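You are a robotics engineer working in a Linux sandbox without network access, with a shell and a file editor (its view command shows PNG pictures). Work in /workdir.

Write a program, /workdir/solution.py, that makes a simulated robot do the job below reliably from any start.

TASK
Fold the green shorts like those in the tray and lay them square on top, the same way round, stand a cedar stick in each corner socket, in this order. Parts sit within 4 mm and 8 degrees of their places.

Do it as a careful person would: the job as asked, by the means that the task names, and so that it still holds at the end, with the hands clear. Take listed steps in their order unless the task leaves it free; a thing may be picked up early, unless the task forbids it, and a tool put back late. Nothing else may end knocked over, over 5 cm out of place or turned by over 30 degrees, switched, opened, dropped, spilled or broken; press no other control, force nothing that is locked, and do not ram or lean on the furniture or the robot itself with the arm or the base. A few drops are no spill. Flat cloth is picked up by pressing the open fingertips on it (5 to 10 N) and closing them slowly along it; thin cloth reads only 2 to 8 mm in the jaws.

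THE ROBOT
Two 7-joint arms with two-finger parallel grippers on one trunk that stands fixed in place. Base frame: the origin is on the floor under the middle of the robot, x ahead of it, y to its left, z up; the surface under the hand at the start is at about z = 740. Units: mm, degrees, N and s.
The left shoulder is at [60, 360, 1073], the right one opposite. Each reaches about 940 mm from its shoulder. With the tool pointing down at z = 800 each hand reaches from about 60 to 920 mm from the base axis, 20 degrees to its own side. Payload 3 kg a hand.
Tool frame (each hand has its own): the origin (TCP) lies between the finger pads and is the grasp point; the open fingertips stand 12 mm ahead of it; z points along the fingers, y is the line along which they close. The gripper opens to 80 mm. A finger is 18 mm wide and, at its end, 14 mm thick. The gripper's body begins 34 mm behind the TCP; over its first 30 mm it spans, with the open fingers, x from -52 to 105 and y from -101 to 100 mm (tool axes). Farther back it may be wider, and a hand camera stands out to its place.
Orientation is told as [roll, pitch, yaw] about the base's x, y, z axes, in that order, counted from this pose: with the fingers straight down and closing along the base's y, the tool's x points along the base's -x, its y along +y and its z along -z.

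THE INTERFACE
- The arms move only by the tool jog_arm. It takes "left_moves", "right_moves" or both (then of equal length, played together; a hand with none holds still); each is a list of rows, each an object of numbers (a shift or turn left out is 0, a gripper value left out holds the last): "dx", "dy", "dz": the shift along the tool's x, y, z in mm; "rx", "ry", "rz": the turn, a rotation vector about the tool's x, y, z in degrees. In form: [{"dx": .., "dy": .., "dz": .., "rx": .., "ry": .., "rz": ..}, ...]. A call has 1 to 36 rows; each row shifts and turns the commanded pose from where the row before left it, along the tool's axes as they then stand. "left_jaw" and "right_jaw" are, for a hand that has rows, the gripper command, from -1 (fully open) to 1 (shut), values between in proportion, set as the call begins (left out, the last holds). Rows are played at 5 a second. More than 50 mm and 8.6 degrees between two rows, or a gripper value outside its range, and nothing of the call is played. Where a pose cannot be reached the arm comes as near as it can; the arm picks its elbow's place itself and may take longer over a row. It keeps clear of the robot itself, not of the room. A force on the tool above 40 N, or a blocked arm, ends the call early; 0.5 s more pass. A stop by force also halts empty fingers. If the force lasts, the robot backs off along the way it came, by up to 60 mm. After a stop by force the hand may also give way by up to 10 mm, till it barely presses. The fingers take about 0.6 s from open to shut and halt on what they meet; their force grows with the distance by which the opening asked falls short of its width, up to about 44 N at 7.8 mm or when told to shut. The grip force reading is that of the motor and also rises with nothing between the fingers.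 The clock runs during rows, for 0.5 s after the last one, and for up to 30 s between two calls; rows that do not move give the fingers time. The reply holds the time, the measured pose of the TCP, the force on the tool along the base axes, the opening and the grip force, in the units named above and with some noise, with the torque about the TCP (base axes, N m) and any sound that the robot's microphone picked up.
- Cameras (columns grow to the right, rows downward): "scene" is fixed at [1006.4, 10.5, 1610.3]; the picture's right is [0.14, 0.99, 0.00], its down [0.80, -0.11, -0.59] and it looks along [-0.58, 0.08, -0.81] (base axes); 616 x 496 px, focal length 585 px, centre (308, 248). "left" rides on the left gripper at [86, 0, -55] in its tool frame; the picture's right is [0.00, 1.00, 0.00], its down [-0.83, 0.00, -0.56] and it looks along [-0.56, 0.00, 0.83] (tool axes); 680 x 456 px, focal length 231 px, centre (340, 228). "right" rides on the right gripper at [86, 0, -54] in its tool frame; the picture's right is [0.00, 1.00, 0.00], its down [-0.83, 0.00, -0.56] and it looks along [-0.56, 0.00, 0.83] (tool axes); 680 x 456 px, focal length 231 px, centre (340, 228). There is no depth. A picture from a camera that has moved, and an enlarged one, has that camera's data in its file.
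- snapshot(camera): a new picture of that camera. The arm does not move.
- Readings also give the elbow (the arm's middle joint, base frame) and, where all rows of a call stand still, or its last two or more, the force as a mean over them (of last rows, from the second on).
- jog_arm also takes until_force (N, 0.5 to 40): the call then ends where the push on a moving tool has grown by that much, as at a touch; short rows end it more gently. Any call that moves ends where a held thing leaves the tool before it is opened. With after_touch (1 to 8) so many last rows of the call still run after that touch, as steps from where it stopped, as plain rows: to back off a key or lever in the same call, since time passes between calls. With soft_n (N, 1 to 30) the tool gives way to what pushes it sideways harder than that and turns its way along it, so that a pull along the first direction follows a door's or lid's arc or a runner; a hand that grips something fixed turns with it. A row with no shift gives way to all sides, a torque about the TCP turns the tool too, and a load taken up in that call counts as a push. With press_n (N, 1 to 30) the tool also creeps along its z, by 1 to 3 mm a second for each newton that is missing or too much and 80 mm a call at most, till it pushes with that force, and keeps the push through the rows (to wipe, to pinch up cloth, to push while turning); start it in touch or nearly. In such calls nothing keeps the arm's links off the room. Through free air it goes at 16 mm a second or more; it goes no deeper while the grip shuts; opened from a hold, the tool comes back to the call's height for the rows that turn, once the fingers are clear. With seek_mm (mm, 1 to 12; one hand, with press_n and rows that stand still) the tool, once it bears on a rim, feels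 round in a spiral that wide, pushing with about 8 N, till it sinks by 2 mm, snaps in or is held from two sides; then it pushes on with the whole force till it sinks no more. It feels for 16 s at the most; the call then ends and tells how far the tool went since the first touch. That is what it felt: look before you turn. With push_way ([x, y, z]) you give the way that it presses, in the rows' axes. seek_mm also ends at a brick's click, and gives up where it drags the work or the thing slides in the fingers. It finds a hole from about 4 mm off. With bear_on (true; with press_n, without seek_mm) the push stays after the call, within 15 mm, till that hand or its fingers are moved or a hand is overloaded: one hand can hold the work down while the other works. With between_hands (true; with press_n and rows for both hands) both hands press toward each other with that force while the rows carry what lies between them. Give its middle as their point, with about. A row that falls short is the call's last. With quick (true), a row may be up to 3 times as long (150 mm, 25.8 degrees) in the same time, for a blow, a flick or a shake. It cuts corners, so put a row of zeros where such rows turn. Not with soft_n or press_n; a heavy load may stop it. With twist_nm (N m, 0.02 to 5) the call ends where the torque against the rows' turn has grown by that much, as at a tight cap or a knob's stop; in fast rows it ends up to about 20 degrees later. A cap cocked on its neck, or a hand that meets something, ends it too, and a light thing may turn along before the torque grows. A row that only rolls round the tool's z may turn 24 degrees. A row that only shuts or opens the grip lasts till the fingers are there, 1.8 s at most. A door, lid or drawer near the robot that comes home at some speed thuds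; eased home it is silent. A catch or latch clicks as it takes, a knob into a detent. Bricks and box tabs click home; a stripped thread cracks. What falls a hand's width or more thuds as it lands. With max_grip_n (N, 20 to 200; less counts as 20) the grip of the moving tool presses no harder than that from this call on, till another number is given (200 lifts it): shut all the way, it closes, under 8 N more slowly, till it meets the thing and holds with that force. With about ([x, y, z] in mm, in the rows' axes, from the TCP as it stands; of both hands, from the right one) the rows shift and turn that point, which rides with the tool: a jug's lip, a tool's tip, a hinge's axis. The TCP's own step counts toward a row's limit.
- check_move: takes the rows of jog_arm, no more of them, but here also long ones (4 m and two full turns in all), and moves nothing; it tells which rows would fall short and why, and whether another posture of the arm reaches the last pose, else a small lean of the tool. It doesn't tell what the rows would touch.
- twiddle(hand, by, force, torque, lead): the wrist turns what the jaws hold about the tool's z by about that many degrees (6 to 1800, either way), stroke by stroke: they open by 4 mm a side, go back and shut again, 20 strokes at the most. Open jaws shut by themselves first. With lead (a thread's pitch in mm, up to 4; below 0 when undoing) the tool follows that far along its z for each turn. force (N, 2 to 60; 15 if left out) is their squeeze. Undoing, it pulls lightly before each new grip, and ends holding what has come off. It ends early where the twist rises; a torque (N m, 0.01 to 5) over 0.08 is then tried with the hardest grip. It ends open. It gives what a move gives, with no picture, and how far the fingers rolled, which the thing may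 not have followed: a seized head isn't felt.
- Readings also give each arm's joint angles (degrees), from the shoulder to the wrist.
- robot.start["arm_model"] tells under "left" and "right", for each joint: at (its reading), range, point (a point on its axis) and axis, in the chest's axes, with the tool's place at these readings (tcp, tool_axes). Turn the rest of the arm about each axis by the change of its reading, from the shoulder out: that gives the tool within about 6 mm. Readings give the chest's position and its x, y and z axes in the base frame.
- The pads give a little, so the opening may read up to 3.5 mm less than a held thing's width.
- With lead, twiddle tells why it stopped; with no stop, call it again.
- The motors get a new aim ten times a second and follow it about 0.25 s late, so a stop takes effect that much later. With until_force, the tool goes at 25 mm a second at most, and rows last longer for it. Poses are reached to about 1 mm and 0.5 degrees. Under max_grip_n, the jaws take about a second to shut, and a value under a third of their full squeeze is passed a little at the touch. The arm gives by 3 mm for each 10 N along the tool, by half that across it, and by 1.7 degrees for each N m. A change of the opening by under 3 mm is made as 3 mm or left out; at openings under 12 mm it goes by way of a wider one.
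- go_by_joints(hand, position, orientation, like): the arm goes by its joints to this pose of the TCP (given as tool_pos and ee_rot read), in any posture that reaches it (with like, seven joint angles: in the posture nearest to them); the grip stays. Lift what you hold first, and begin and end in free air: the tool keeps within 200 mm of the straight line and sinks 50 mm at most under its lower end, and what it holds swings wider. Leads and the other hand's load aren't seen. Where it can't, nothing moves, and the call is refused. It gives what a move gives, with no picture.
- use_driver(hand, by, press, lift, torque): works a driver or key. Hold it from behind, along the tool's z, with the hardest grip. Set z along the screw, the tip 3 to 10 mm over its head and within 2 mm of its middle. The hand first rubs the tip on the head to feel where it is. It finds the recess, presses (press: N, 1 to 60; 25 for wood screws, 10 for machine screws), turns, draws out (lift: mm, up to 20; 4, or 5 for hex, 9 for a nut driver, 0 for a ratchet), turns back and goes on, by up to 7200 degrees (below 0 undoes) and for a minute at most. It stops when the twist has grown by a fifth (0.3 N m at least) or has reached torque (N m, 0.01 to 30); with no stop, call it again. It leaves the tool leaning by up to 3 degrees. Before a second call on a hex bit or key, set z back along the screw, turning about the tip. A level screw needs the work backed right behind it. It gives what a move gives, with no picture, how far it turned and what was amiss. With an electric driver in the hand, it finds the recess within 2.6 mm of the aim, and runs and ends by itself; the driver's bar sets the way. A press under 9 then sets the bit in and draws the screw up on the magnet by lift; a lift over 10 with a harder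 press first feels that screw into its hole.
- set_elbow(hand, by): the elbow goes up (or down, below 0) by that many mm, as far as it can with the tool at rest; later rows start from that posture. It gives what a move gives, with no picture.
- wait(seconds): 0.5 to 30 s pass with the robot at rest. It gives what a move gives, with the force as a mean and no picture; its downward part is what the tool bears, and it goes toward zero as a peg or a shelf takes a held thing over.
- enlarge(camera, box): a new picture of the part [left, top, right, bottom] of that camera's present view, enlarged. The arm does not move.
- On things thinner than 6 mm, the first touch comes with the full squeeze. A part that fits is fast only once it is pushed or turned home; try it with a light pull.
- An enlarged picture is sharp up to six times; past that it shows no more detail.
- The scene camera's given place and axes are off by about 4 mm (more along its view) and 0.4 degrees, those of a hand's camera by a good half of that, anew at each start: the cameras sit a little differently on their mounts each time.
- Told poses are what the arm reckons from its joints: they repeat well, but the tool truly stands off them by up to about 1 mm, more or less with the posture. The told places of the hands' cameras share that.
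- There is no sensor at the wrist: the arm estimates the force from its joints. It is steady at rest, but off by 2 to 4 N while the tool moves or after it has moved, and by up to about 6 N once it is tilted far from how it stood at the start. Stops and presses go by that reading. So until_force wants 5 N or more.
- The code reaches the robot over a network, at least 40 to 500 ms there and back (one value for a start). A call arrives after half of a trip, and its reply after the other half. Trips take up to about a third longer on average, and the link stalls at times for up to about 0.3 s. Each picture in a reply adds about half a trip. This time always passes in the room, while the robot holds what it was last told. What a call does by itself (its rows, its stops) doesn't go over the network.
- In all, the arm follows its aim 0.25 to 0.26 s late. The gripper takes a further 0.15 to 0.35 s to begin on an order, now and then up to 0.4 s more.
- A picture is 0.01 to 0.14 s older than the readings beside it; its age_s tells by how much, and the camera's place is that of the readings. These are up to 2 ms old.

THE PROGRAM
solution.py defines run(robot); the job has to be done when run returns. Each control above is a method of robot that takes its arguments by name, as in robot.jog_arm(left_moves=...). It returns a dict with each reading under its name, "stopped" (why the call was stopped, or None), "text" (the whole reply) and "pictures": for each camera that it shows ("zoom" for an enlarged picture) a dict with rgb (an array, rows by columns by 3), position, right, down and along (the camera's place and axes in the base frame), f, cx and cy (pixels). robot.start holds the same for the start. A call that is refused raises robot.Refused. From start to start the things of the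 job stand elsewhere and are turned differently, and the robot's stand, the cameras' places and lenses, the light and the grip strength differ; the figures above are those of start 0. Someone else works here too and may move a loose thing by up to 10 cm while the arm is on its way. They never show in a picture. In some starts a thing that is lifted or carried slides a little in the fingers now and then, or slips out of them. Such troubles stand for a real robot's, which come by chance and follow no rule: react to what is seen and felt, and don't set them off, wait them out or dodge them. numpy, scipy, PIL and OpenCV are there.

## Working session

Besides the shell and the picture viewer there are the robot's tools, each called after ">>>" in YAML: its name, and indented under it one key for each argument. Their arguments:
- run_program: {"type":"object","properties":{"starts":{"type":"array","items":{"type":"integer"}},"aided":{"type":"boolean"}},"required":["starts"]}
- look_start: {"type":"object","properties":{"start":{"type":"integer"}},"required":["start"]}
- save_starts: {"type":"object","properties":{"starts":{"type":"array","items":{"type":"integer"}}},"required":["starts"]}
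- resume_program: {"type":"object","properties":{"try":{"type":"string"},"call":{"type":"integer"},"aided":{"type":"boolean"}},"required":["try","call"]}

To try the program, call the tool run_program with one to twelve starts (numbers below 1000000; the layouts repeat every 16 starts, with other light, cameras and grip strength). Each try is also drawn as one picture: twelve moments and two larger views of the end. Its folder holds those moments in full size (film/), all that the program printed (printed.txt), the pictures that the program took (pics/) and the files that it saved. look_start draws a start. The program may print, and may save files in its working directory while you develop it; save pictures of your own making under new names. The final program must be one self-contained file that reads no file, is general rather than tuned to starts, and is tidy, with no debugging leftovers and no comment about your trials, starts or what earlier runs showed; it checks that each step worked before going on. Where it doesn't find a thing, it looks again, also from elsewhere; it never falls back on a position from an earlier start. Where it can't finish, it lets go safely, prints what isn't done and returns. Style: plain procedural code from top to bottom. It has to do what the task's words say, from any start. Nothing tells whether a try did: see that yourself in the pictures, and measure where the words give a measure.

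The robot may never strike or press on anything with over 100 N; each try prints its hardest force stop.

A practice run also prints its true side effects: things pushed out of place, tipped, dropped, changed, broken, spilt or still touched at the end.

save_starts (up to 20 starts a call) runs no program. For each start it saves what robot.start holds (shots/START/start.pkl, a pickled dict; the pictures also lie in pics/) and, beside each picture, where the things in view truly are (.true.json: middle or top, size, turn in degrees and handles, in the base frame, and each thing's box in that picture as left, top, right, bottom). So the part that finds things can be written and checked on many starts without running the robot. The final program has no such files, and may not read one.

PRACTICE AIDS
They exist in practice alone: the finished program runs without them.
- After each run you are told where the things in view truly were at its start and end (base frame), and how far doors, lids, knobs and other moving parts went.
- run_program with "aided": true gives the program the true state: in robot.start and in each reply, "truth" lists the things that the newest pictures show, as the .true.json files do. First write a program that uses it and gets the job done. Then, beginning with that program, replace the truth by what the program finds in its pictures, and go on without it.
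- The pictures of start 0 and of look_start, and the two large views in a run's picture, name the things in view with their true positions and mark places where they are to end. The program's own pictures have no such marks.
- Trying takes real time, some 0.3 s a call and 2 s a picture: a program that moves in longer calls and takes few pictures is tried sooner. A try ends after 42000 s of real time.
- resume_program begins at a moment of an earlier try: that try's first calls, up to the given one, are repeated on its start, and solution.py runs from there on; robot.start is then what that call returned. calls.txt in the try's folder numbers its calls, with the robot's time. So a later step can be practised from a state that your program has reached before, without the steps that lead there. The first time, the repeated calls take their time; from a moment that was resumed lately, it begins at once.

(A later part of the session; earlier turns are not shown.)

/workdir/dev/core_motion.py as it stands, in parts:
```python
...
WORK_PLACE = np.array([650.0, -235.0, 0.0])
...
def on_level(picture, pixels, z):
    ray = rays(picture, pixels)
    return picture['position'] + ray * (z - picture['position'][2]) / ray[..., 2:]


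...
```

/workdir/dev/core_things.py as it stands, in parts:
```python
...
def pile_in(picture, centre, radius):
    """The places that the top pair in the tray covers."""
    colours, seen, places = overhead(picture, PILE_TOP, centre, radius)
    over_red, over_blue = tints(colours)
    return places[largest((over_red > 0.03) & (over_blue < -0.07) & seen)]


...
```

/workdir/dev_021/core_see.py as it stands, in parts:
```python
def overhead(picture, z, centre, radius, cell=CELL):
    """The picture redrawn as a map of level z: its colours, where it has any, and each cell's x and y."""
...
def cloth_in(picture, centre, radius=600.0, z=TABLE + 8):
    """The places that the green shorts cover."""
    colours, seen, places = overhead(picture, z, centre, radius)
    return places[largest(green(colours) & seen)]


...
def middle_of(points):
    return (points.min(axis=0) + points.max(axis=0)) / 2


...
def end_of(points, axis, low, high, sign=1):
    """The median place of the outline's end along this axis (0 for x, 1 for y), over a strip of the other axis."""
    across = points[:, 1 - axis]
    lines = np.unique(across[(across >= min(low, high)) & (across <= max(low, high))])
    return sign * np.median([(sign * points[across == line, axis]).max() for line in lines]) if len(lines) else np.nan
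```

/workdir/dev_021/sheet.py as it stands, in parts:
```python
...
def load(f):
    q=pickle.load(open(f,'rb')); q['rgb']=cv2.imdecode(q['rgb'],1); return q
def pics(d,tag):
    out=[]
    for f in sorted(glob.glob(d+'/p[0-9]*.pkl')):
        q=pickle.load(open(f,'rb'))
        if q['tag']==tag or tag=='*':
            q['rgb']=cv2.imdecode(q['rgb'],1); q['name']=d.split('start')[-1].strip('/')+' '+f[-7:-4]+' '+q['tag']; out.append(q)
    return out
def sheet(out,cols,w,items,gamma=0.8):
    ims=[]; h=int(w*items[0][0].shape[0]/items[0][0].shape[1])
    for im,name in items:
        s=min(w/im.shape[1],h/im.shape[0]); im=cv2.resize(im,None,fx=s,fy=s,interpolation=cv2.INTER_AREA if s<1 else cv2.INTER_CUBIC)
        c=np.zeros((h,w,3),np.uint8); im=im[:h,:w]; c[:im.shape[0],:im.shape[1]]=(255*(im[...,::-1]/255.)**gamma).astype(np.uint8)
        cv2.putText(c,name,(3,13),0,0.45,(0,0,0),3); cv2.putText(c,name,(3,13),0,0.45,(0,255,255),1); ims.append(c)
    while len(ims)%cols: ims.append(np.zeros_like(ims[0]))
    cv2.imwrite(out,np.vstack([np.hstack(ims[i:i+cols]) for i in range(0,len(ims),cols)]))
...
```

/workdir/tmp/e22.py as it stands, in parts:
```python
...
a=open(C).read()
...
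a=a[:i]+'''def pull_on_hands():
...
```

>>> run_program:
  starts: [200,201,202,203,204,205,206,207,208,209,210,211]
  aided: false

```text
start 200: the program ran to its end; ended at 1126 s after 466 calls; force stops 0; side effects: none; picture: runs/022_start200/film.png
truly, at the start (base frame, mm): green shorts middle [745.0, 306.0, 765.0], its own corners (two of the hem, then the upper outer ends) [[739.0, 225.0, 741.0], [804.0, 350.0, 741.0], [766.0, 339.0, 773.0], [760.0, 298.0, 750.0]], the middle of its top edge [823.0, 384.0, 751.0], 25% lying open; cedar stick middle [513.0, -78.0, 771.0], turned 128.0 degrees; cedar stick middle [545.0, -208.0, 771.0], turned 169.0 degrees; cedar stick middle [580.0, 101.0, 771.0], turned -113.0 degrees; cedar stick middle [539.0, -133.0, 771.0], turned 112.0 degrees; folded blue shorts middle [786.0, -198.0, 770.0], turned -89.0 degrees; folded beige shorts middle [770.0, -209.0, 754.0], turned -91.0 degrees; storage tray middle [785.0, -200.0, 758.0], turned -90.0 degrees
truly, at the end (base frame, mm): green shorts middle [779.0, -175.0, 789.0], its own corners (two of the hem, then the upper outer ends) [[833.0, -357.0, 802.0], [824.0, -342.0, 782.0], [917.0, -220.0, 784.0], [929.0, -193.0, 806.0]], the middle of its top edge [917.0, -29.0, 786.0], 30% lying open; cedar stick middle [609.0, -354.0, 777.0], turned -90.0 degrees; cedar stick middle [966.0, -47.0, 777.0], turned -180.0 degrees; cedar stick middle [609.0, -47.0, 777.0], turned 0.0 degrees; cedar stick middle [966.0, -354.0, 777.0], turned 180.0 degrees; folded blue shorts middle [787.0, -199.0, 770.0], turned -89.0 degrees; folded beige shorts middle [771.0, -210.0, 754.0], turned -91.0 degrees; storage tray middle [786.0, -201.0, 758.0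], turned -90.0 degrees
The fold has to be started again: the second corner is out of reach
The fold has to be started again: the shorts do not fall open
The fold has to be started again: a corner of the shorts sticks out

start 201: the program ran to its end; ended at 713 s after 304 calls; force stops 0; side effects: none; picture: runs/022_start201/film.png
truly, at the start (base frame, mm): green shorts middle [463.0, 287.0, 765.0], its own corners (two of the hem, then the upper outer ends) [[503.0, 216.0, 741.0], [488.0, 356.0, 741.0], [463.0, 325.0, 773.0], [481.0, 288.0, 750.0]], the middle of its top edge [485.0, 395.0, 751.0], 25% lying open; cedar stick middle [282.0, -164.0, 771.0], turned -129.0 degrees; cedar stick middle [252.0, -71.0, 771.0], turned -87.0 degrees; cedar stick middle [262.0, 116.0, 771.0], turned -14.0 degrees; cedar stick middle [236.0, -267.0, 771.0], turned 46.0 degrees; folded blue shorts middle [536.0, -148.0, 770.0], turned -89.0 degrees; folded beige shorts middle [520.0, -159.0, 754.0], turned -91.0 degrees; storage tray middle [535.0, -150.0, 758.0], turned -90.0 degrees
truly, at the end (base frame, mm): green shorts middle [522.0, -126.0, 788.0], its own corners (two of the hem, then the upper outer ends) [[598.0, -286.0, 781.0], [558.0, -312.0, 778.0], [656.0, -163.0, 796.0], [654.0, -166.0, 784.0]], the middle of its top edge [667.0, 8.0, 784.0], 30% lying open; cedar stick middle [713.0, -305.0, 777.0], turned 0.0 degrees; cedar stick middle [356.0, -301.0, 777.0], turned 90.0 degrees; cedar stick middle [356.0, 6.0, 777.0], turned -90.0 degrees; cedar stick middle [715.0, 2.0, 777.0], turned -1.0 degrees; folded blue shorts middle [535.0, -148.0, 770.0], turned -90.0 degrees; storage tray middle [535.0, -150.0, 758.0],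 turned -90.0 degrees; folded beige shorts middle [519.0, -159.0, 754.0], turned -91.0 degrees

start 202: the program ran to its end; ended at 560 s after 253 calls; force stops 0; side effects: none; picture: runs/022_start202/film.png
truly, at the start (base frame, mm): green shorts middle [623.0, 313.0, 765.0], its own corners (two of the hem, then the upper outer ends) [[670.0, 246.0, 741.0], [641.0, 385.0, 741.0], [619.0, 351.0, 773.0], [641.0, 316.0, 750.0]], the middle of its top edge [634.0, 423.0, 751.0], 25% lying open; cedar stick middle [354.0, -73.0, 771.0], turned 155.0 degrees; cedar stick middle [398.0, -181.0, 771.0], turned 17.0 degrees; cedar stick middle [372.0, -325.0, 771.0], turned 37.0 degrees; cedar stick middle [383.0, -127.0, 771.0], turned -107.0 degrees; folded blue shorts middle [636.0, -198.0, 770.0], turned -89.0 degrees; folded beige shorts middle [620.0, -209.0, 754.0], turned -91.0 degrees; storage tray middle [635.0, -200.0, 758.0], turned -90.0 degrees
truly, at the end (base frame, mm): green shorts middle [622.0, -178.0, 788.0], its own corners (two of the hem, then the upper outer ends) [[686.0, -340.0, 783.0], [661.0, -362.0, 780.0], [767.0, -225.0, 809.0], [761.0, -209.0, 788.0]], the middle of its top edge [764.0, -40.0, 793.0], 30% lying open; cedar stick middle [457.0, -44.0, 777.0], turned 90.0 degrees; cedar stick middle [815.0, -353.0, 777.0], turned 180.0 degrees; cedar stick middle [816.0, -47.0, 777.0], turned 90.0 degrees; cedar stick middle [458.0, -351.0, 777.0], turned 180.0 degrees; folded blue shorts middle [637.0, -198.0, 770.0], turned -90.0 degrees; folded beige shorts middle [621.0, -209.0, 754.0], turned -91.0 degrees; storage tray middle [636.0, -199.0, 758.0], turned -90.0 degrees

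start 203: the program ran to its end; ended at 1183 s after 446 calls; force stops 0; side effects: none; picture: runs/022_start203/film.png
truly, at the start (base frame, mm): green shorts middle [556.0, 377.0, 765.0], its own corners (two of the hem, then the upper outer ends) [[611.0, 317.0, 741.0], [565.0, 450.0, 741.0], [547.0, 414.0, 773.0], [573.0, 382.0, 750.0]], the middle of its top edge [553.0, 487.0, 751.0], 25% lying open; cedar stick middle [308.0, -240.0, 771.0], turned 68.0 degrees; cedar stick middle [409.0, 78.0, 771.0], turned -10.0 degrees; cedar stick middle [332.0, -163.0, 771.0], turned -84.0 degrees; cedar stick middle [301.0, -25.0, 771.0], turned 142.0 degrees; folded blue shorts middle [586.0, -148.0, 770.0], turned -89.0 degrees; folded beige shorts middle [570.0, -159.0, 754.0], turned -91.0 degrees; storage tray middle [585.0, -150.0, 758.0], turned -90.0 degrees
truly, at the end (base frame, mm): green shorts middle [563.0, -117.0, 788.0], its own corners (two of the hem, then the upper outer ends) [[635.0, -284.0, 779.0], [637.0, -289.0, 795.0], [711.0, -146.0, 803.0], [692.0, -162.0, 787.0]], the middle of its top edge [699.0, 18.0, 778.0], 30% lying open; cedar stick middle [763.0, 2.0, 777.0], turned 0.0 degrees; cedar stick middle [406.0, 7.0, 777.0], turned -90.0 degrees; cedar stick middle [763.0, -305.0, 777.0], turned 180.0 degrees; cedar stick middle [407.0, -300.0, 777.0], turned 90.0 degrees; folded blue shorts middle [585.0, -147.0, 770.0], turned -90.0 degrees; storage tray middle [585.0, -149.0, 758.0], turned -90.0 degrees; folded beige shorts middle [570.0, -159.0, 754.0], turned -91.0 degrees
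The fold has to be started again: the shorts do not lie square on the pile
The fold has to be started again: the cloth slipped or a hand was stopped

start 204: the program ran to its end; ended at 634 s after 272 calls; force stops 0; side effects: none; picture: runs/022_start204/film.png
truly, at the start (base frame, mm): green shorts middle [681.0, 309.0, 765.0], its own corners (two of the hem, then the upper outer ends) [[699.0, 230.0, 741.0], [724.0, 369.0, 741.0], [692.0, 346.0, 773.0], [699.0, 306.0, 750.0]], the middle of its top edge [732.0, 407.0, 751.0], 25% lying open; cedar stick middle [536.0, -179.0, 771.0], turned -34.0 degrees; cedar stick middle [495.0, -247.0, 771.0], turned 117.0 degrees; cedar stick middle [534.0, -57.0, 771.0], turned 56.0 degrees; cedar stick middle [490.0, 107.0, 771.0], turned 56.0 degrees; folded blue shorts middle [786.0, -98.0, 770.0], turned -89.0 degrees; folded beige shorts middle [770.0, -109.0, 754.0], turned -91.0 degrees; storage tray middle [785.0, -100.0, 758.0], turned -90.0 degrees
truly, at the end (base frame, mm): green shorts middle [769.0, -77.0, 788.0], its own corners (two of the hem, then the upper outer ends) [[825.0, -245.0, 786.0], [839.0, -251.0, 803.0], [917.0, -114.0, 809.0], [910.0, -108.0, 789.0]], the middle of its top edge [912.0, 69.0, 788.0], 30% lying open; cedar stick middle [963.0, -255.0, 777.0], turned 90.0 degrees; cedar stick middle [964.0, 51.0, 777.0], turned 180.0 degrees; cedar stick middle [606.0, -254.0, 777.0], turned 180.0 degrees; cedar stick middle [608.0, 53.0, 777.0], turned -180.0 degrees; folded blue shorts middle [785.0, -100.0, 770.0], turned -89.0 degrees; folded beige shorts middle [770.0, -111.0, 754.0], turned -91.0 degrees; storage tray middle [784.0, -102.0, 758.0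], turned -90.0 degrees

start 205: the program ran to its end; ended at 1445 s after 630 calls; force stops 0; side effects: none; picture: runs/022_start205/film.png
truly, at the start (base frame, mm): green shorts middle [680.0, 252.0, 765.0], its own corners (two of the hem, then the upper outer ends) [[729.0, 188.0, 741.0], [694.0, 325.0, 741.0], [673.0, 290.0, 773.0], [697.0, 256.0, 750.0]], the middle of its top edge [685.0, 362.0, 751.0], 25% lying open; cedar stick middle [443.0, -135.0, 771.0], turned -89.0 degrees; cedar stick middle [484.0, 31.0, 771.0], turned -141.0 degrees; cedar stick middle [469.0, -237.0, 771.0], turned 16.0 degrees; cedar stick middle [483.0, -293.0, 771.0], turned -176.0 degrees; folded blue shorts middle [736.0, -248.0, 770.0], turned -89.0 degrees; folded beige shorts middle [720.0, -259.0, 754.0], turned -91.0 degrees; storage tray middle [735.0, -250.0, 758.0], turned -90.0 degrees
truly, at the end (base frame, mm): green shorts middle [716.0, -220.0, 789.0], its own corners (two of the hem, then the upper outer ends) [[739.0, -419.0, 782.0], [792.0, -381.0, 784.0], [846.0, -267.0, 788.0], [866.0, -240.0, 795.0]], the middle of its top edge [844.0, -73.0, 778.0], 30% lying open; cedar stick middle [559.0, -406.0, 777.0], turned 0.0 degrees; cedar stick middle [557.0, -99.0, 777.0], turned 1.0 degrees; cedar stick middle [915.0, -401.0, 777.0], turned 90.0 degrees; cedar stick middle [914.0, -94.0, 777.0], turned -89.0 degrees; folded blue shorts middle [735.0, -248.0, 770.0], turned -89.0 degrees; folded beige shorts middle [720.0, -259.0, 754.0], turned -90.0 degrees; storage tray middle [735.0, -250.0, 758.0], turned -90.0 degrees
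The fold has to be started again: the shorts do not lie square on the pile
The fold has to be started again: the shorts do not lie square on the pile
The fold has to be started again: the shorts do not lie square on the pile

start 206: the program ran to its end; ended at 563 s after 253 calls; force stops 0; side effects: none; picture: runs/022_start206/film.png
truly, at the start (base frame, mm): green shorts middle [569.0, 223.0, 765.0], its own corners (two of the hem, then the upper outer ends) [[581.0, 142.0, 741.0], [617.0, 279.0, 741.0], [583.0, 259.0, 773.0], [586.0, 218.0, 750.0]], the middle of its top edge [628.0, 316.0, 751.0], 25% lying open; cedar stick middle [447.0, -145.0, 771.0], turned 115.0 degrees; cedar stick middle [392.0, -155.0, 771.0], turned 10.0 degrees; cedar stick middle [451.0, -231.0, 771.0], turned -74.0 degrees; cedar stick middle [428.0, -301.0, 771.0], turned -135.0 degrees; folded blue shorts middle [686.0, -298.0, 770.0], turned -89.0 degrees; folded beige shorts middle [670.0, -309.0, 754.0], turned -91.0 degrees; storage tray middle [685.0, -300.0, 758.0], turned -90.0 degrees
truly, at the end (base frame, mm): green shorts middle [672.0, -275.0, 788.0], its own corners (two of the hem, then the upper outer ends) [[745.0, -453.0, 788.0], [738.0, -437.0, 814.0], [811.0, -322.0, 791.0], [808.0, -293.0, 787.0]], the middle of its top edge [805.0, -133.0, 790.0], 30% lying open; cedar stick middle [507.0, -150.0, 777.0], turned -90.0 degrees; cedar stick middle [506.0, -457.0, 777.0], turned -180.0 degrees; cedar stick middle [865.0, -453.0, 777.0], turned 91.0 degrees; cedar stick middle [863.0, -146.0, 777.0], turned 0.0 degrees; folded blue shorts middle [686.0, -299.0, 770.0], turned -89.0 degrees; folded beige shorts middle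 [670.0, -310.0, 754.0], turned -90.0 degrees; storage tray middle [685.0, -301.0, 758.0], turned -90.0 degrees

start 207: the program ran to its end; ended at 826 s after 348 calls; force stops 2, the hardest at 40 N; side effects: none; picture: runs/022_start207/film.png
truly, at the start (base frame, mm): green shorts middle [537.0, 290.0, 765.0], its own corners (two of the hem, then the upper outer ends) [[555.0, 211.0, 741.0], [580.0, 350.0, 741.0], [548.0, 327.0, 773.0], [555.0, 287.0, 750.0]], the middle of its top edge [588.0, 388.0, 751.0], 25% lying open; cedar stick middle [353.0, 115.0, 771.0], turned -119.0 degrees; cedar stick middle [356.0, 29.0, 771.0], turned 131.0 degrees; cedar stick middle [338.0, -95.0, 771.0], turned 128.0 degrees; cedar stick middle [396.0, -305.0, 771.0], turned 8.0 degrees; folded blue shorts middle [636.0, -148.0, 770.0], turned -89.0 degrees; folded beige shorts middle [620.0, -159.0, 754.0], turned -91.0 degrees; storage tray middle [635.0, -150.0, 758.0], turned -90.0 degrees
truly, at the end (base frame, mm): green shorts middle [620.0, -122.0, 788.0], its own corners (two of the hem, then the upper outer ends) [[665.0, -313.0, 789.0], [674.0, -259.0, 783.0], [758.0, -165.0, 784.0], [761.0, -154.0, 805.0]], the middle of its top edge [758.0, 18.0, 794.0], 30% lying open; cedar stick middle [457.0, 6.0, 777.0], turned 180.0 degrees; cedar stick middle [457.0, -301.0, 777.0], turned 0.0 degrees; cedar stick middle [814.0, -305.0, 777.0], turned 90.0 degrees; cedar stick middle [817.0, 2.0, 777.0], turned 90.0 degrees; folded blue shorts middle [636.0, -148.0, 770.0], turned -90.0 degrees; storage tray middle [636.0, -150.0, 758.0], turned -90.0 degrees; folded beige shorts middle [620.0, -160.0, 754.0], turned -91.0 degrees
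The fold has to be started again: the side seams are not caught

start 208: the program ran to its end; ended at 1185 s after 483 calls; force stops 0; side effects: none; picture: runs/022_start208/film.png
truly, at the start (base frame, mm): green shorts middle [628.0, 281.0, 765.0], its own corners (two of the hem, then the upper outer ends) [[675.0, 215.0, 741.0], [645.0, 353.0, 741.0], [623.0, 319.0, 773.0], [645.0, 284.0, 750.0]], the middle of its top edge [637.0, 391.0, 751.0], 25% lying open; cedar stick middle [456.0, -48.0, 771.0], turned -107.0 degrees; cedar stick middle [465.0, -102.0, 771.0], turned -147.0 degrees; cedar stick middle [451.0, 175.0, 771.0], turned 14.0 degrees; cedar stick middle [491.0, -277.0, 771.0], turned 28.0 degrees; folded blue shorts middle [736.0, -148.0, 770.0], turned -89.0 degrees; folded beige shorts middle [720.0, -159.0, 754.0], turned -91.0 degrees; storage tray middle [735.0, -150.0, 758.0], turned -90.0 degrees
truly, at the end (base frame, mm): green shorts middle [725.0, -128.0, 788.0], its own corners (two of the hem, then the upper outer ends) [[784.0, -309.0, 785.0], [796.0, -294.0, 787.0], [862.0, -164.0, 817.0], [854.0, -168.0, 795.0]], the middle of its top edge [872.0, 11.0, 785.0], 31% lying open; cedar stick middle [557.0, -302.0, 777.0], turned 0.0 degrees; cedar stick middle [913.0, -302.0, 777.0], turned 179.0 degrees; cedar stick middle [556.0, 5.0, 777.0], turned 90.0 degrees; cedar stick middle [913.0, 5.0, 777.0], turned 180.0 degrees; folded blue shorts middle [736.0, -146.0, 770.0], turned -90.0 degrees; folded beige shorts middle [720.0, -157.0, 754.0], turned -91.0 degrees; storage tray middle [735.0, -148.0, 758.0], turned -90.0 degrees
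The fold has to be started again: the shorts do not lie square on the pile
The fold has to be started again: the shorts do not lie square on the pile

start 209: the program ran to its end; ended at 869 s after 387 calls; force stops 0; side effects: none; picture: runs/022_start209/film.png
truly, at the start (base frame, mm): green shorts middle [729.0, 333.0, 765.0], its own corners (two of the hem, then the upper outer ends) [[779.0, 269.0, 741.0], [744.0, 406.0, 741.0], [723.0, 371.0, 773.0], [747.0, 337.0, 750.0]], the middle of its top edge [735.0, 443.0, 751.0], 25% lying open; cedar stick middle [458.0, -45.0, 771.0], turned -158.0 degrees; cedar stick middle [485.0, -179.0, 771.0], turned -23.0 degrees; cedar stick middle [454.0, -109.0, 771.0], turned 21.0 degrees; cedar stick middle [472.0, -314.0, 771.0], turned 139.0 degrees; folded blue shorts middle [736.0, -148.0, 770.0], turned -89.0 degrees; folded beige shorts middle [720.0, -159.0, 754.0], turned -91.0 degrees; storage tray middle [735.0, -150.0, 758.0], turned -90.0 degrees
truly, at the end (base frame, mm): green shorts middle [718.0, -121.0, 788.0], its own corners (two of the hem, then the upper outer ends) [[777.0, -299.0, 802.0], [782.0, -302.0, 782.0], [847.0, -166.0, 784.0], [860.0, -145.0, 806.0]], the middle of its top edge [850.0, 21.0, 786.0], 30% lying open; cedar stick middle [557.0, 7.0, 777.0], turned 0.0 degrees; cedar stick middle [913.0, -305.0, 777.0], turned 90.0 degrees; cedar stick middle [556.0, -300.0, 777.0], turned 179.0 degrees; cedar stick middle [917.0, 2.0, 777.0], turned -91.0 degrees; folded blue shorts middle [736.0, -148.0, 770.0], turned -90.0 degrees; folded beige shorts middle [720.0, -160.0, 754.0], turned -91.0 degrees; storage tray middle [735.0, -150.0, 758.0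], turned -91.0 degrees
The fold has to be started again: the shorts do not lie square on the pile

start 210: the program ran to its end; ended at 556 s after 264 calls; force stops 1, the hardest at 40 N; side effects: none; picture: runs/022_start210/film.png
truly, at the start (base frame, mm): green shorts middle [731.0, 193.0, 765.0], its own corners (two of the hem, then the upper outer ends) [[780.0, 128.0, 741.0], [746.0, 266.0, 741.0], [726.0, 231.0, 773.0], [749.0, 197.0, 750.0]], the middle of its top edge [738.0, 303.0, 751.0], 25% lying open; cedar stick middle [549.0, 1.0, 771.0], turned 148.0 degrees; cedar stick middle [494.0, 10.0, 771.0], turned -130.0 degrees; cedar stick middle [478.0, -338.0, 771.0], turned -103.0 degrees; cedar stick middle [458.0, -260.0, 771.0], turned 73.0 degrees; folded blue shorts middle [736.0, -248.0, 770.0], turned -89.0 degrees; folded beige shorts middle [720.0, -259.0, 754.0], turned -91.0 degrees; storage tray middle [735.0, -250.0, 758.0], turned -90.0 degrees
truly, at the end (base frame, mm): green shorts middle [723.0, -229.0, 788.0], its own corners (two of the hem, then the upper outer ends) [[785.0, -409.0, 788.0], [752.0, -416.0, 786.0], [875.0, -259.0, 797.0], [863.0, -265.0, 786.0]], the middle of its top edge [870.0, -85.0, 780.0], 31% lying open; cedar stick middle [556.0, -99.0, 777.0], turned -90.0 degrees; cedar stick middle [557.0, -405.0, 777.0], turned 0.0 degrees; cedar stick middle [911.0, -96.0, 777.0], turned -90.0 degrees; cedar stick middle [913.0, -402.0, 777.0], turned -180.0 degrees; folded blue shorts middle [735.0, -248.0, 770.0], turned -89.0 degrees; folded beige shorts middle [720.0, -259.0, 754.0], turned -90.0 degrees; storage tray middle [734.0, -250.0, 758.0], turned -90.0 degrees

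start 211: the program ran to its end; ended at 705 s after 301 calls; force stops 0; side effects: none; picture: runs/022_start211/film.png
truly, at the start (base frame, mm): green shorts middle [689.0, 146.0, 765.0], its own corners (two of the hem, then the upper outer ends) [[697.0, 65.0, 741.0], [740.0, 199.0, 741.0], [705.0, 181.0, 773.0], [706.0, 140.0, 750.0]], the middle of its top edge [753.0, 236.0, 751.0], 25% lying open; cedar stick middle [588.0, 4.0, 771.0], turned 108.0 degrees; cedar stick middle [444.0, -179.0, 771.0], turned -70.0 degrees; cedar stick middle [477.0, -462.0, 771.0], turned 144.0 degrees; cedar stick middle [498.0, -401.0, 771.0], turned -67.0 degrees; folded blue shorts middle [736.0, -298.0, 770.0], turned -89.0 degrees; folded beige shorts middle [720.0, -309.0, 754.0], turned -91.0 degrees; storage tray middle [735.0, -300.0, 758.0], turned -90.0 degrees
truly, at the end (base frame, mm): green shorts middle [722.0, -281.0, 788.0], its own corners (two of the hem, then the upper outer ends) [[784.0, -451.0, 789.0], [779.0, -459.0, 801.0], [862.0, -326.0, 788.0], [841.0, -290.0, 790.0]], the middle of its top edge [864.0, -140.0, 792.0], 31% lying open; cedar stick middle [556.0, -148.0, 777.0], turned -90.0 degrees; cedar stick middle [558.0, -456.0, 777.0], turned 90.0 degrees; cedar stick middle [912.0, -144.0, 777.0], turned 90.0 degrees; cedar stick middle [915.0, -451.0, 777.0], turned 90.0 degrees; folded blue shorts middle [735.0, -298.0, 770.0], turned -89.0 degrees; folded beige shorts middle [720.0, -308.0, 754.0], turned -90.0 degrees; storage tray middle [734.0, -299.0, 758.0], turned -90.0 degrees
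```

```bash
cd /workdir && cp solution.py final_022.py && cp -r dev dev_022 && ls runs/022_start205 runs/022_start205/film && ls runs/022_start205/pics | tail -5 && tail -5 runs/022_start205/calls.txt | cut -c1-250; cat dev/packs.py
```

```text
runs/022_start205:
calls.txt
film
film.png
pics
printed.txt
solution.py

runs/022_start205/film:
00_0s.png
01_35s.png
02_91s.png
03_139s.png
04_226s.png
05_325s.png
06_497s.png
07_689s.png
08_854s.png
09_1003s.png
10_1238s.png
11_1445s.png
672_zoom.png
681_zoom.json
681_zoom.png
690_zoom.json
690_zoom.png
626 1435.3 s jog_arm
627 1439.1 s jog_arm
628 1441.5 s jog_arm
629 1441.6 s enlarge
630 1445.2 s jog_arm
# usage: packs.py out cols px tag:i rundirs : overhead views of the packet with the blue outline (cyan) and the true pile box (white)
import sys; sys.path.insert(0,'/workdir/tmp'); from data import *
px=int(sys.argv[3]); items=[]; R=215
for d in sys.argv[5:]:
  ft=pics(d,'find_tray')
  for tg in sys.argv[4].split(','):
    t,i=tg.split(':'); ps=pics(d,t)
    if not -len(ps)<=int(i)<len(ps): continue
    p=ps[int(i)]; b=[f for f in ft if f['name'].split()[1]<p['name'].split()[1]][-1]
    B=pile_in(b,WORK_PLACE[:2],260); c=(B.min(0)+B.max(0))/2; cell=2*R/px
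    im=np.ascontiguousarray(overhead(p,790,c,R,cell)[0][:px,:px]); P=cloth_in(p,c,260,790)-c
    m=np.zeros((px,px),np.uint8); ij=((B-c+R)/cell).astype(int); m[ij[:,0],ij[:,1]]=1; m=cv2.morphologyEx(m,cv2.MORPH_CLOSE,np.ones((5,5)))
    cv2.drawContours(im,cv2.findContours(m,0,2)[0],-1,(0,255,255),1)
    cv2.rectangle(im,(int((R-158.5)/cell),int((R-139)/cell)),(int((R+158.5)/cell),int((R+139)/cell)),(255,255,255),1)
    g=T(p,'green shorts')
    for g in g:
        for q,col in zip(g['own_corners']+[g['neck']],[(255,0,0)]*2+[(0,80,255)]*2+[(255,255,0)]): cv2.circle(im,(int((q[1]-c[1]+R)/cell),int((q[0]-c[0]+R)/cell)),3,col,-1)
    print(p['name'],'blue',np.ptp(B,axis=0),'green',P.min(0),P.max(0),np.ptp(P,axis=0),g and g.get('size'))
    items.append((im,p['name']))
sheet(sys.argv[1],int(sys.argv[2]),px,items)
```

View /workdir/runs/022_start205/film.png

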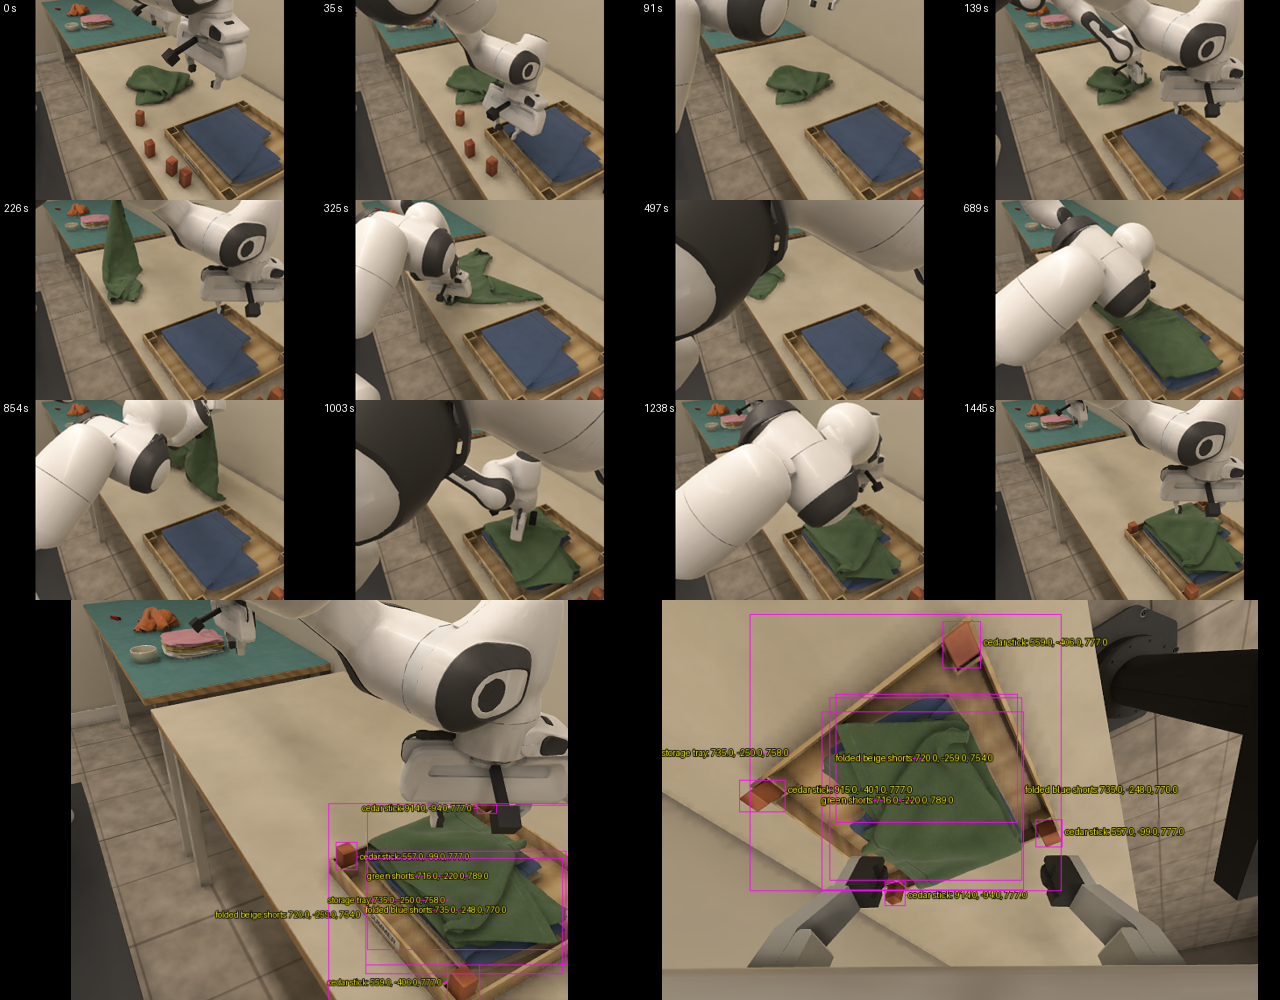

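```bash
cd /workdir && cat runs/022_start205/pics/690_zoom.json | head -c 600; echo; ls runs/022_start205/pics | wc -l; cat > dev/ends.py <<'E'
# usage: ends.py out cols px rundirs : overhead view of the end state with the blue outline (cyan) and the pile's box (white)
import sys,glob,json,cv2,numpy as np
sys.path.insert(0,'/workdir/dev'); sys.path.insert(0,'/workdir')
from sheet import sheet
import final_022 as s
def pic(f):
    j=json.load(open(f[:-4]+'.json')); p={k:(np.array(v) if isinstance(v,list) else v) for k,v in j.items()}
    p['rgb']=np.ascontiguousarray(cv2.imread(f)[...,::-1]); return p
def zooms(d): return sorted(glob.glob(d+'/pics/*_zoom.png'),key=lambda f:int(f.split('/')[-1].split('_')[0]))
if __name__=='__main__':
  px=int(sys.argv[3]); R=225; items=[]
  for d in sys.argv[4:]:
    z=zooms(d); a,b=pic(z[0]),pic(z[-1])
    c0=s.on_level(a,np.array([340,228.]),778)[:2]
    B=s.pile_in(a,c0,300); c=s.middle_of(B); cell=2*R/px
    im=np.ascontiguousarray(s.overhead(b,790,c,R,cell)[0][:px,:px]); P=s.cloth_in(b,c,260,790)
    m=np.zeros((px,px),np.uint8); ij=((B-c+R)/cell).astype(int); m[ij[:,0],ij[:,1]]=1; m=cv2.morphologyEx(m,cv2.MORPH_CLOSE,np.ones((5,5)))
    cv2.drawContours(im,cv2.findContours(m,0,2)[0],-1,(0,255,255),1)
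    print(d[-3:],'blue',np.ptp(B,axis=0),'green',np.ptp(P,axis=0),'beyond -x,-y',(B.min(0)-P.min(0)).round(),'+x,+y',(P.max(0)-B.max(0)).round(),'out',s.KDTree(B).query(P)[0].max().round(),'bare',s.KDTree(P).query(B)[0].max().round())
    items.append((im,d.split('start')[-1]))
  sheet(sys.argv[1],int(sys.argv[2]),px,items,0.7)
E
rm -f tmp/a.png; python dev/ends.py tmp/a.png 4 400 runs/022_start*
```

```text
{"position": [656.1, -267.5, 1209.7], "right": [-0.1549, 0.9879, 0.0027], "down": [0.9136, 0.1423, 0.3811], "along": [0.3761, 0.0615, -0.9246], "f": 339.4, "cx": 341.5, "cy": 298.6, "age_s": 0.071}
150
200 blue [264. 300.] green [292. 328.] beyond -x,-y [ 4. 16.] +x,+y [24. 12.] out 28.0 bare 17.0
201 blue [264. 300.] green [274. 328.] beyond -x,-y [10. 20.] +x,+y [0. 8.] out 22.0 bare 20.0
202 blue [262. 298.] green [272. 320.] beyond -x,-y [ 9. 15.] +x,+y [1. 7.] out 17.0 bare 13.0
203 blue [266. 300.] green [272. 318.] beyond -x,-y [11.  0.] +x,+y [-5. 18.] out 18.0 bare 31.0
204 blue [266. 304.] green [286. 334.] beyond -x,-y [ 9. 16.] +x,+y [11. 14.] out 19.0 bare 20.0
205 blue [264. 300.] green [274. 334.] beyond -x,-y [ 8. 18.] +x,+y [ 2. 16.] out 20.0 bare 26.0
206 blue [266. 302.] green [260. 320.] beyond -x,-y [-1.  5.] +x,+y [-5. 13.] out 19.0 bare 15.0
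207 blue [264. 302.] green [274. 330.] beyond -x,-y [10. 17.] +x,+y [ 0. 11.] out 17.0 bare 21.0
208 blue [266. 300.] green [282. 318.] beyond -x,-y [ 7. 10.] +x,+y [9. 8.] out 25.0 bare 13.0
209 blue [264. 300.] green [278. 320.] beyond -x,-y [14.  6.] +x,+y [ 0. 14.] out 14.0 bare 25.0
210 blue [264. 298.] green [278. 330.] beyond -x,-y [ 4. 19.] +x,+y [10. 13.] out 19.0 bare 15.0
211 blue [266. 302.] green [276. 330.] beyond -x,-y [ 9. 21.] +x,+y [1. 7.] out 21.0 bare 9.0
```

View /workdir/tmp/a.png

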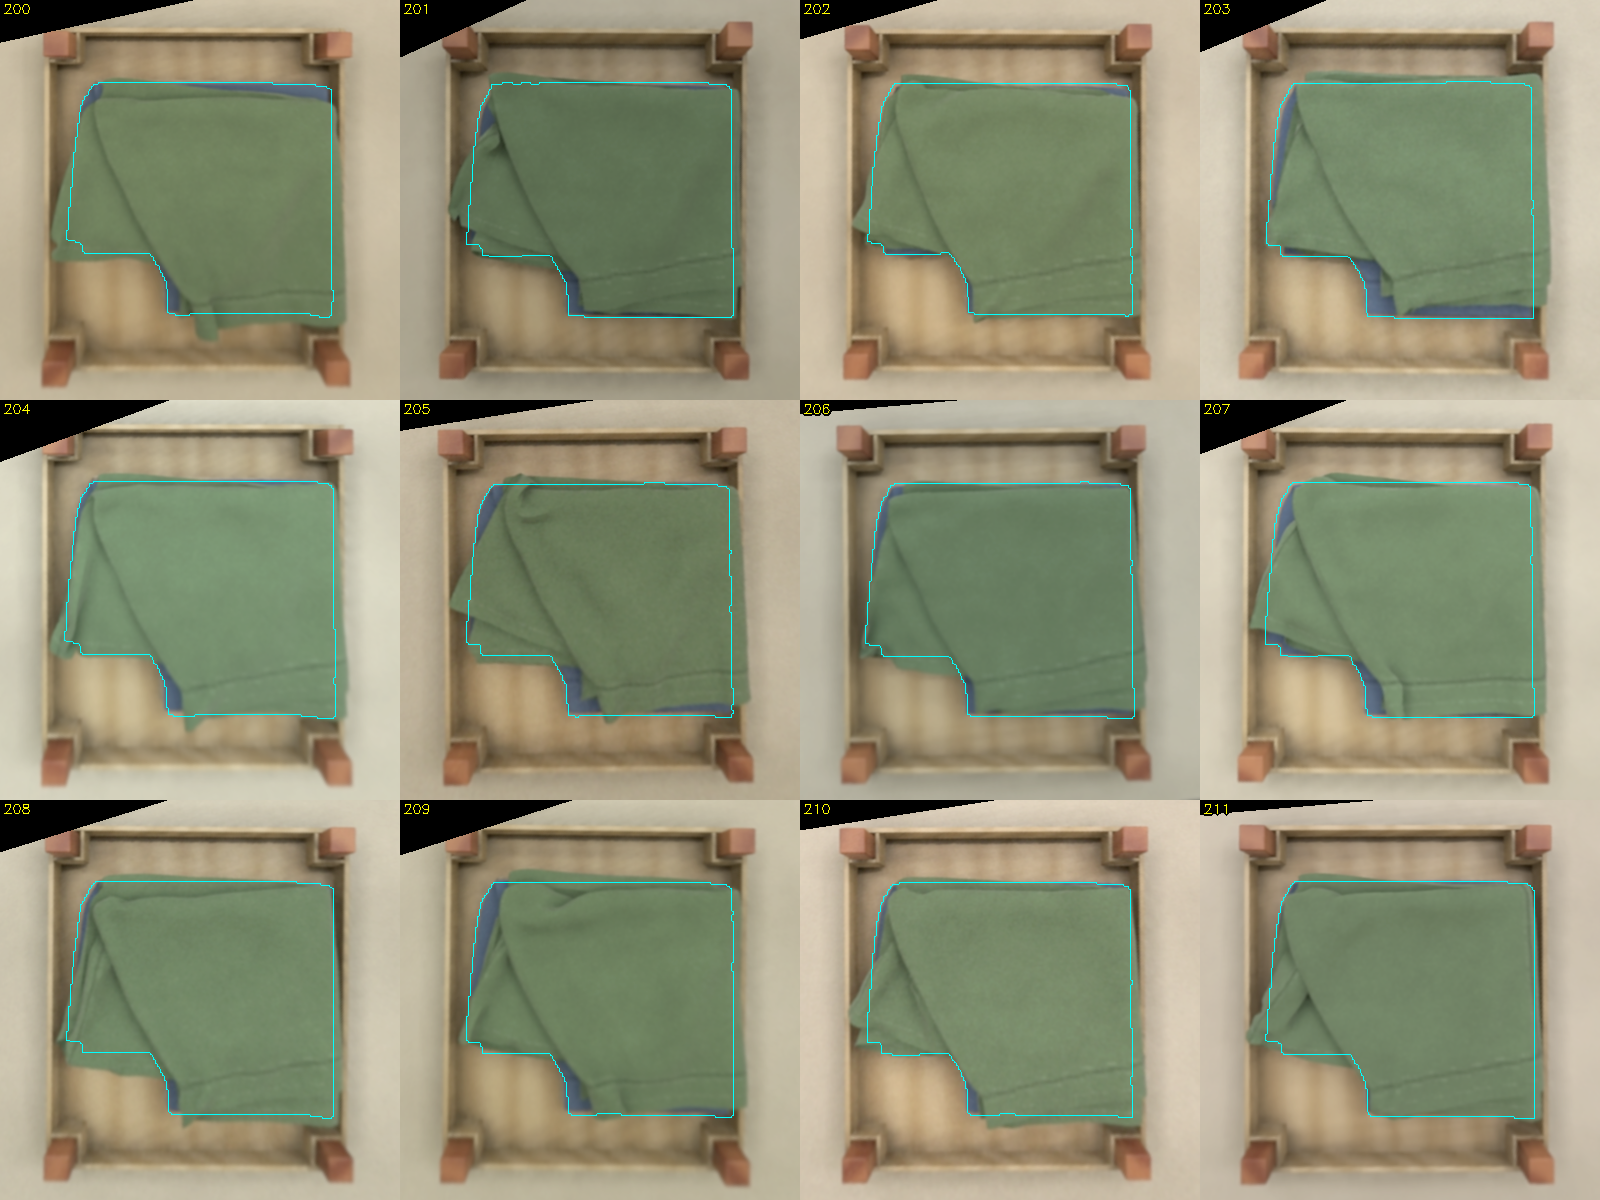

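```bash
cd /workdir && cat > dev/meas.py <<'E'
# usage: meas.py out rundirs : every inspection picture (straight from above), measured against the pile's nominal rectangle
import sys; sys.path.insert(0,'/workdir/dev')
from ends import *
def inspections(d):
    out=[]; B=None
    for f in zooms(d):
        j=json.load(open(f[:-4]+'.json')); h=j['position'][2]-740
        if abs(h-470)<4:
            p=pic(f); b=s.pile_in(p,s.on_level(p,np.array([340,228.]),778)[:2],260)
            if len(b)>14000: B=b
        elif abs(h-460)<4:
            out.append((pic(f),B,f))
    return out
if __name__=='__main__':
  px=320; R=200; items=[]
  for d in sys.argv[2:]:
    I=inspections(d)
    for k,(p,B,f) in enumerate(I):
        c=s.middle_of(B)+[0,-3]; P=s.cloth_in(p,c,260,790)-c; cell=2*R/px; H=np.array([139,158.5])
        med=[-s.end_of(P,0,-110,130,-1)-139,s.end_of(P,0,30,140)-139,s.end_of(P,1,-110,110)-158.5]
        print(d[-3:],'ok ' if k==len(I)-1 else 'rej','size',(np.ptp(P,axis=0)-2*H).round(),'extreme -x,-y,+x,+y',np.r_[-H-P.min(0),P.max(0)-H].round(),'median -x,+x,+y',np.round(med))
        if k<len(I)-1:
            im=np.ascontiguousarray(s.overhead(p,790,c,R,cell)[0][:px,:px])
            cv2.rectangle(im,(int((R-158.5)/cell),int((R-139)/cell)),(int((R+158.5)/cell),int((R+139)/cell)),(255,255,255),1); items.append((im,d[-3:]+' %d'%k))
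  if items: sheet(sys.argv[1],4,px,items,0.7)
E
rm -f tmp/a.png; python dev/meas.py tmp/a.png runs/022_start*
```

```text
200 rej size [6. 9.] extreme -x,-y,+x,+y [ 7.  6. -1.  4.] median -x,+x,+y [-9. -9.  2.]
200 ok  size [ 6. 13.] extreme -x,-y,+x,+y [-3.  6.  9.  8.] median -x,+x,+y [-11.  -5.   2.]
201 ok  size [-6. 13.] extreme -x,-y,+x,+y [ 3. 10. -9.  4.] median -x,+x,+y [ -7. -13.  -0.]
202 ok  size [-4.  5.] extreme -x,-y,+x,+y [ 1.  4. -5.  2.] median -x,+x,+y [-11. -11.  -2.]
203 rej size [-6. 19.] extreme -x,-y,+x,+y [ 3.  4. -9. 16.] median -x,+x,+y [ -3. -19.  10.]
203 ok  size [-6.  1.] extreme -x,-y,+x,+y [  5. -10. -11.  12.] median -x,+x,+y [  1. -23.   8.]
204 ok  size [ 0. 17.] extreme -x,-y,+x,+y [-1.  8.  1. 10.] median -x,+x,+y [ -5. -11.   2.]
205 rej size [-8.  7.] extreme -x,-y,+x,+y [-3. -4. -5. 12.] median -x,+x,+y [ -9. -11.   6.]
205 rej size [-4.  7.] extreme -x,-y,+x,+y [ 17.   6. -21.   2.] median -x,+x,+y [ -5. -25.  -2.]
205 rej size [ 4. 15.] extreme -x,-y,+x,+y [13. 14. -9.  2.] median -x,+x,+y [ -7. -13.  -2.]
205 ok  size [-4. 17.] extreme -x,-y,+x,+y [ 1.  8. -5. 10.] median -x,+x,+y [ -5. -21.   4.]
206 ok  size [-16.   3.] extreme -x,-y,+x,+y [ -3.  -4. -13.   8.] median -x,+x,+y [ -9. -19.   2.]
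207 ok  size [-6. 15.] extreme -x,-y,+x,+y [ 1.  8. -7.  8.] median -x,+x,+y [ -7. -11.   4.]
208 rej size [-2. 15.] extreme -x,-y,+x,+y [ 5. 12. -7.  4.] median -x,+x,+y [-1. -9. -0.]
208 rej size [-8.  7.] extreme -x,-y,+x,+y [ 1. -8. -9. 16.] median -x,+x,+y [ -5. -17.  14.]
208 ok  size [2. 1.] extreme -x,-y,+x,+y [ 1.  2.  1. -0.] median -x,+x,+y [-3. -3. -4.]
209 rej size [-2. 21.] extreme -x,-y,+x,+y [-3. 14.  1.  8.] median -x,+x,+y [-13.  -7.   2.]
209 ok  size [-6.  5.] extreme -x,-y,+x,+y [  7.  -4. -13.  10.] median -x,+x,+y [ -1. -21.   2.]
210 ok  size [ 0. 13.] extreme -x,-y,+x,+y [-3.  8.  3.  6.] median -x,+x,+y [-7. -1. -2.]
211 ok  size [ 0. 13.] extreme -x,-y,+x,+y [ 5. 12. -5.  2.] median -x,+x,+y [-7. -9. -0.]
```

View /workdir/tmp/a.png

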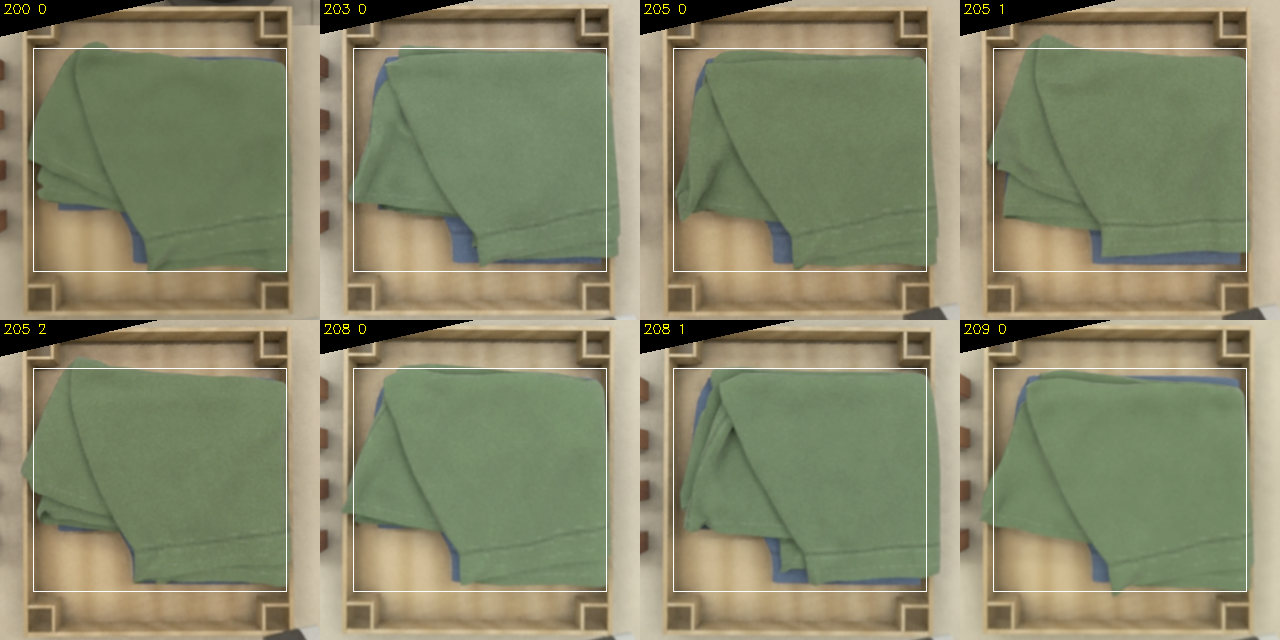

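```bash
cd /workdir && cat > tmp/k11.py <<'E'
import sys,glob; sys.path.insert(0,'dev'); sys.path.insert(0,'.')
from sheet import pics
import final_022 as s, numpy as np
for run in ('020','021'):
    R=[]
    for d in sorted(glob.glob(f'runs/{run}*')):
        ft=pics(d,'find_tray')
        for p in pics(d,'inspect_fold'):
            b=[f for f in ft if f['name'].split()[1]<p['name'].split()[1]][-1]
            B=s.pile_in(b,s.WORK_PLACE[:2],300); c=s.middle_of(B)+[0,-3]; P=s.cloth_in(p,c,260,790)-c; H=np.array([139,158.5])
            R.append(np.r_[-H-P.min(0),P.max(0)-H,-s.end_of(P,0,-110,130,-1)-139,s.end_of(P,0,30,140)-139,s.end_of(P,1,-110,110)-158.5])
    R=np.array(R); print(run,len(R)); print(np.percentile(R,[15,50,85],axis=0).round())
E
python tmp/k11.py; python - <<'E'
import sys; sys.path.insert(0,'/workdir/dev')
from meas import *
items=[]
for n in (200,203,205,208,209,211):
    p=inspections(f'/workdir/runs/022_start{n}')[-1][0]; items.append((p['rgb'][:,112:568],str(n)))
sheet('/workdir/tmp/a.png',3,456,items,0.75)
E
```

```text
020 17
[[ -3. -16. -11.   2. -11. -17.   0.]
 [  1.  -4.  -7.  10.  -9. -11.   4.]
 [  7.   4.   0.  16.  -6.  -8.  12.]]
021 16
[[ -6.   0.  -5.   4. -13. -12.  -4.]
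 [ -1.   4.   0.   4.  -9.  -6.  -0.]
 [  1.  11.  14.  11.  -6.   1.   6.]]
```

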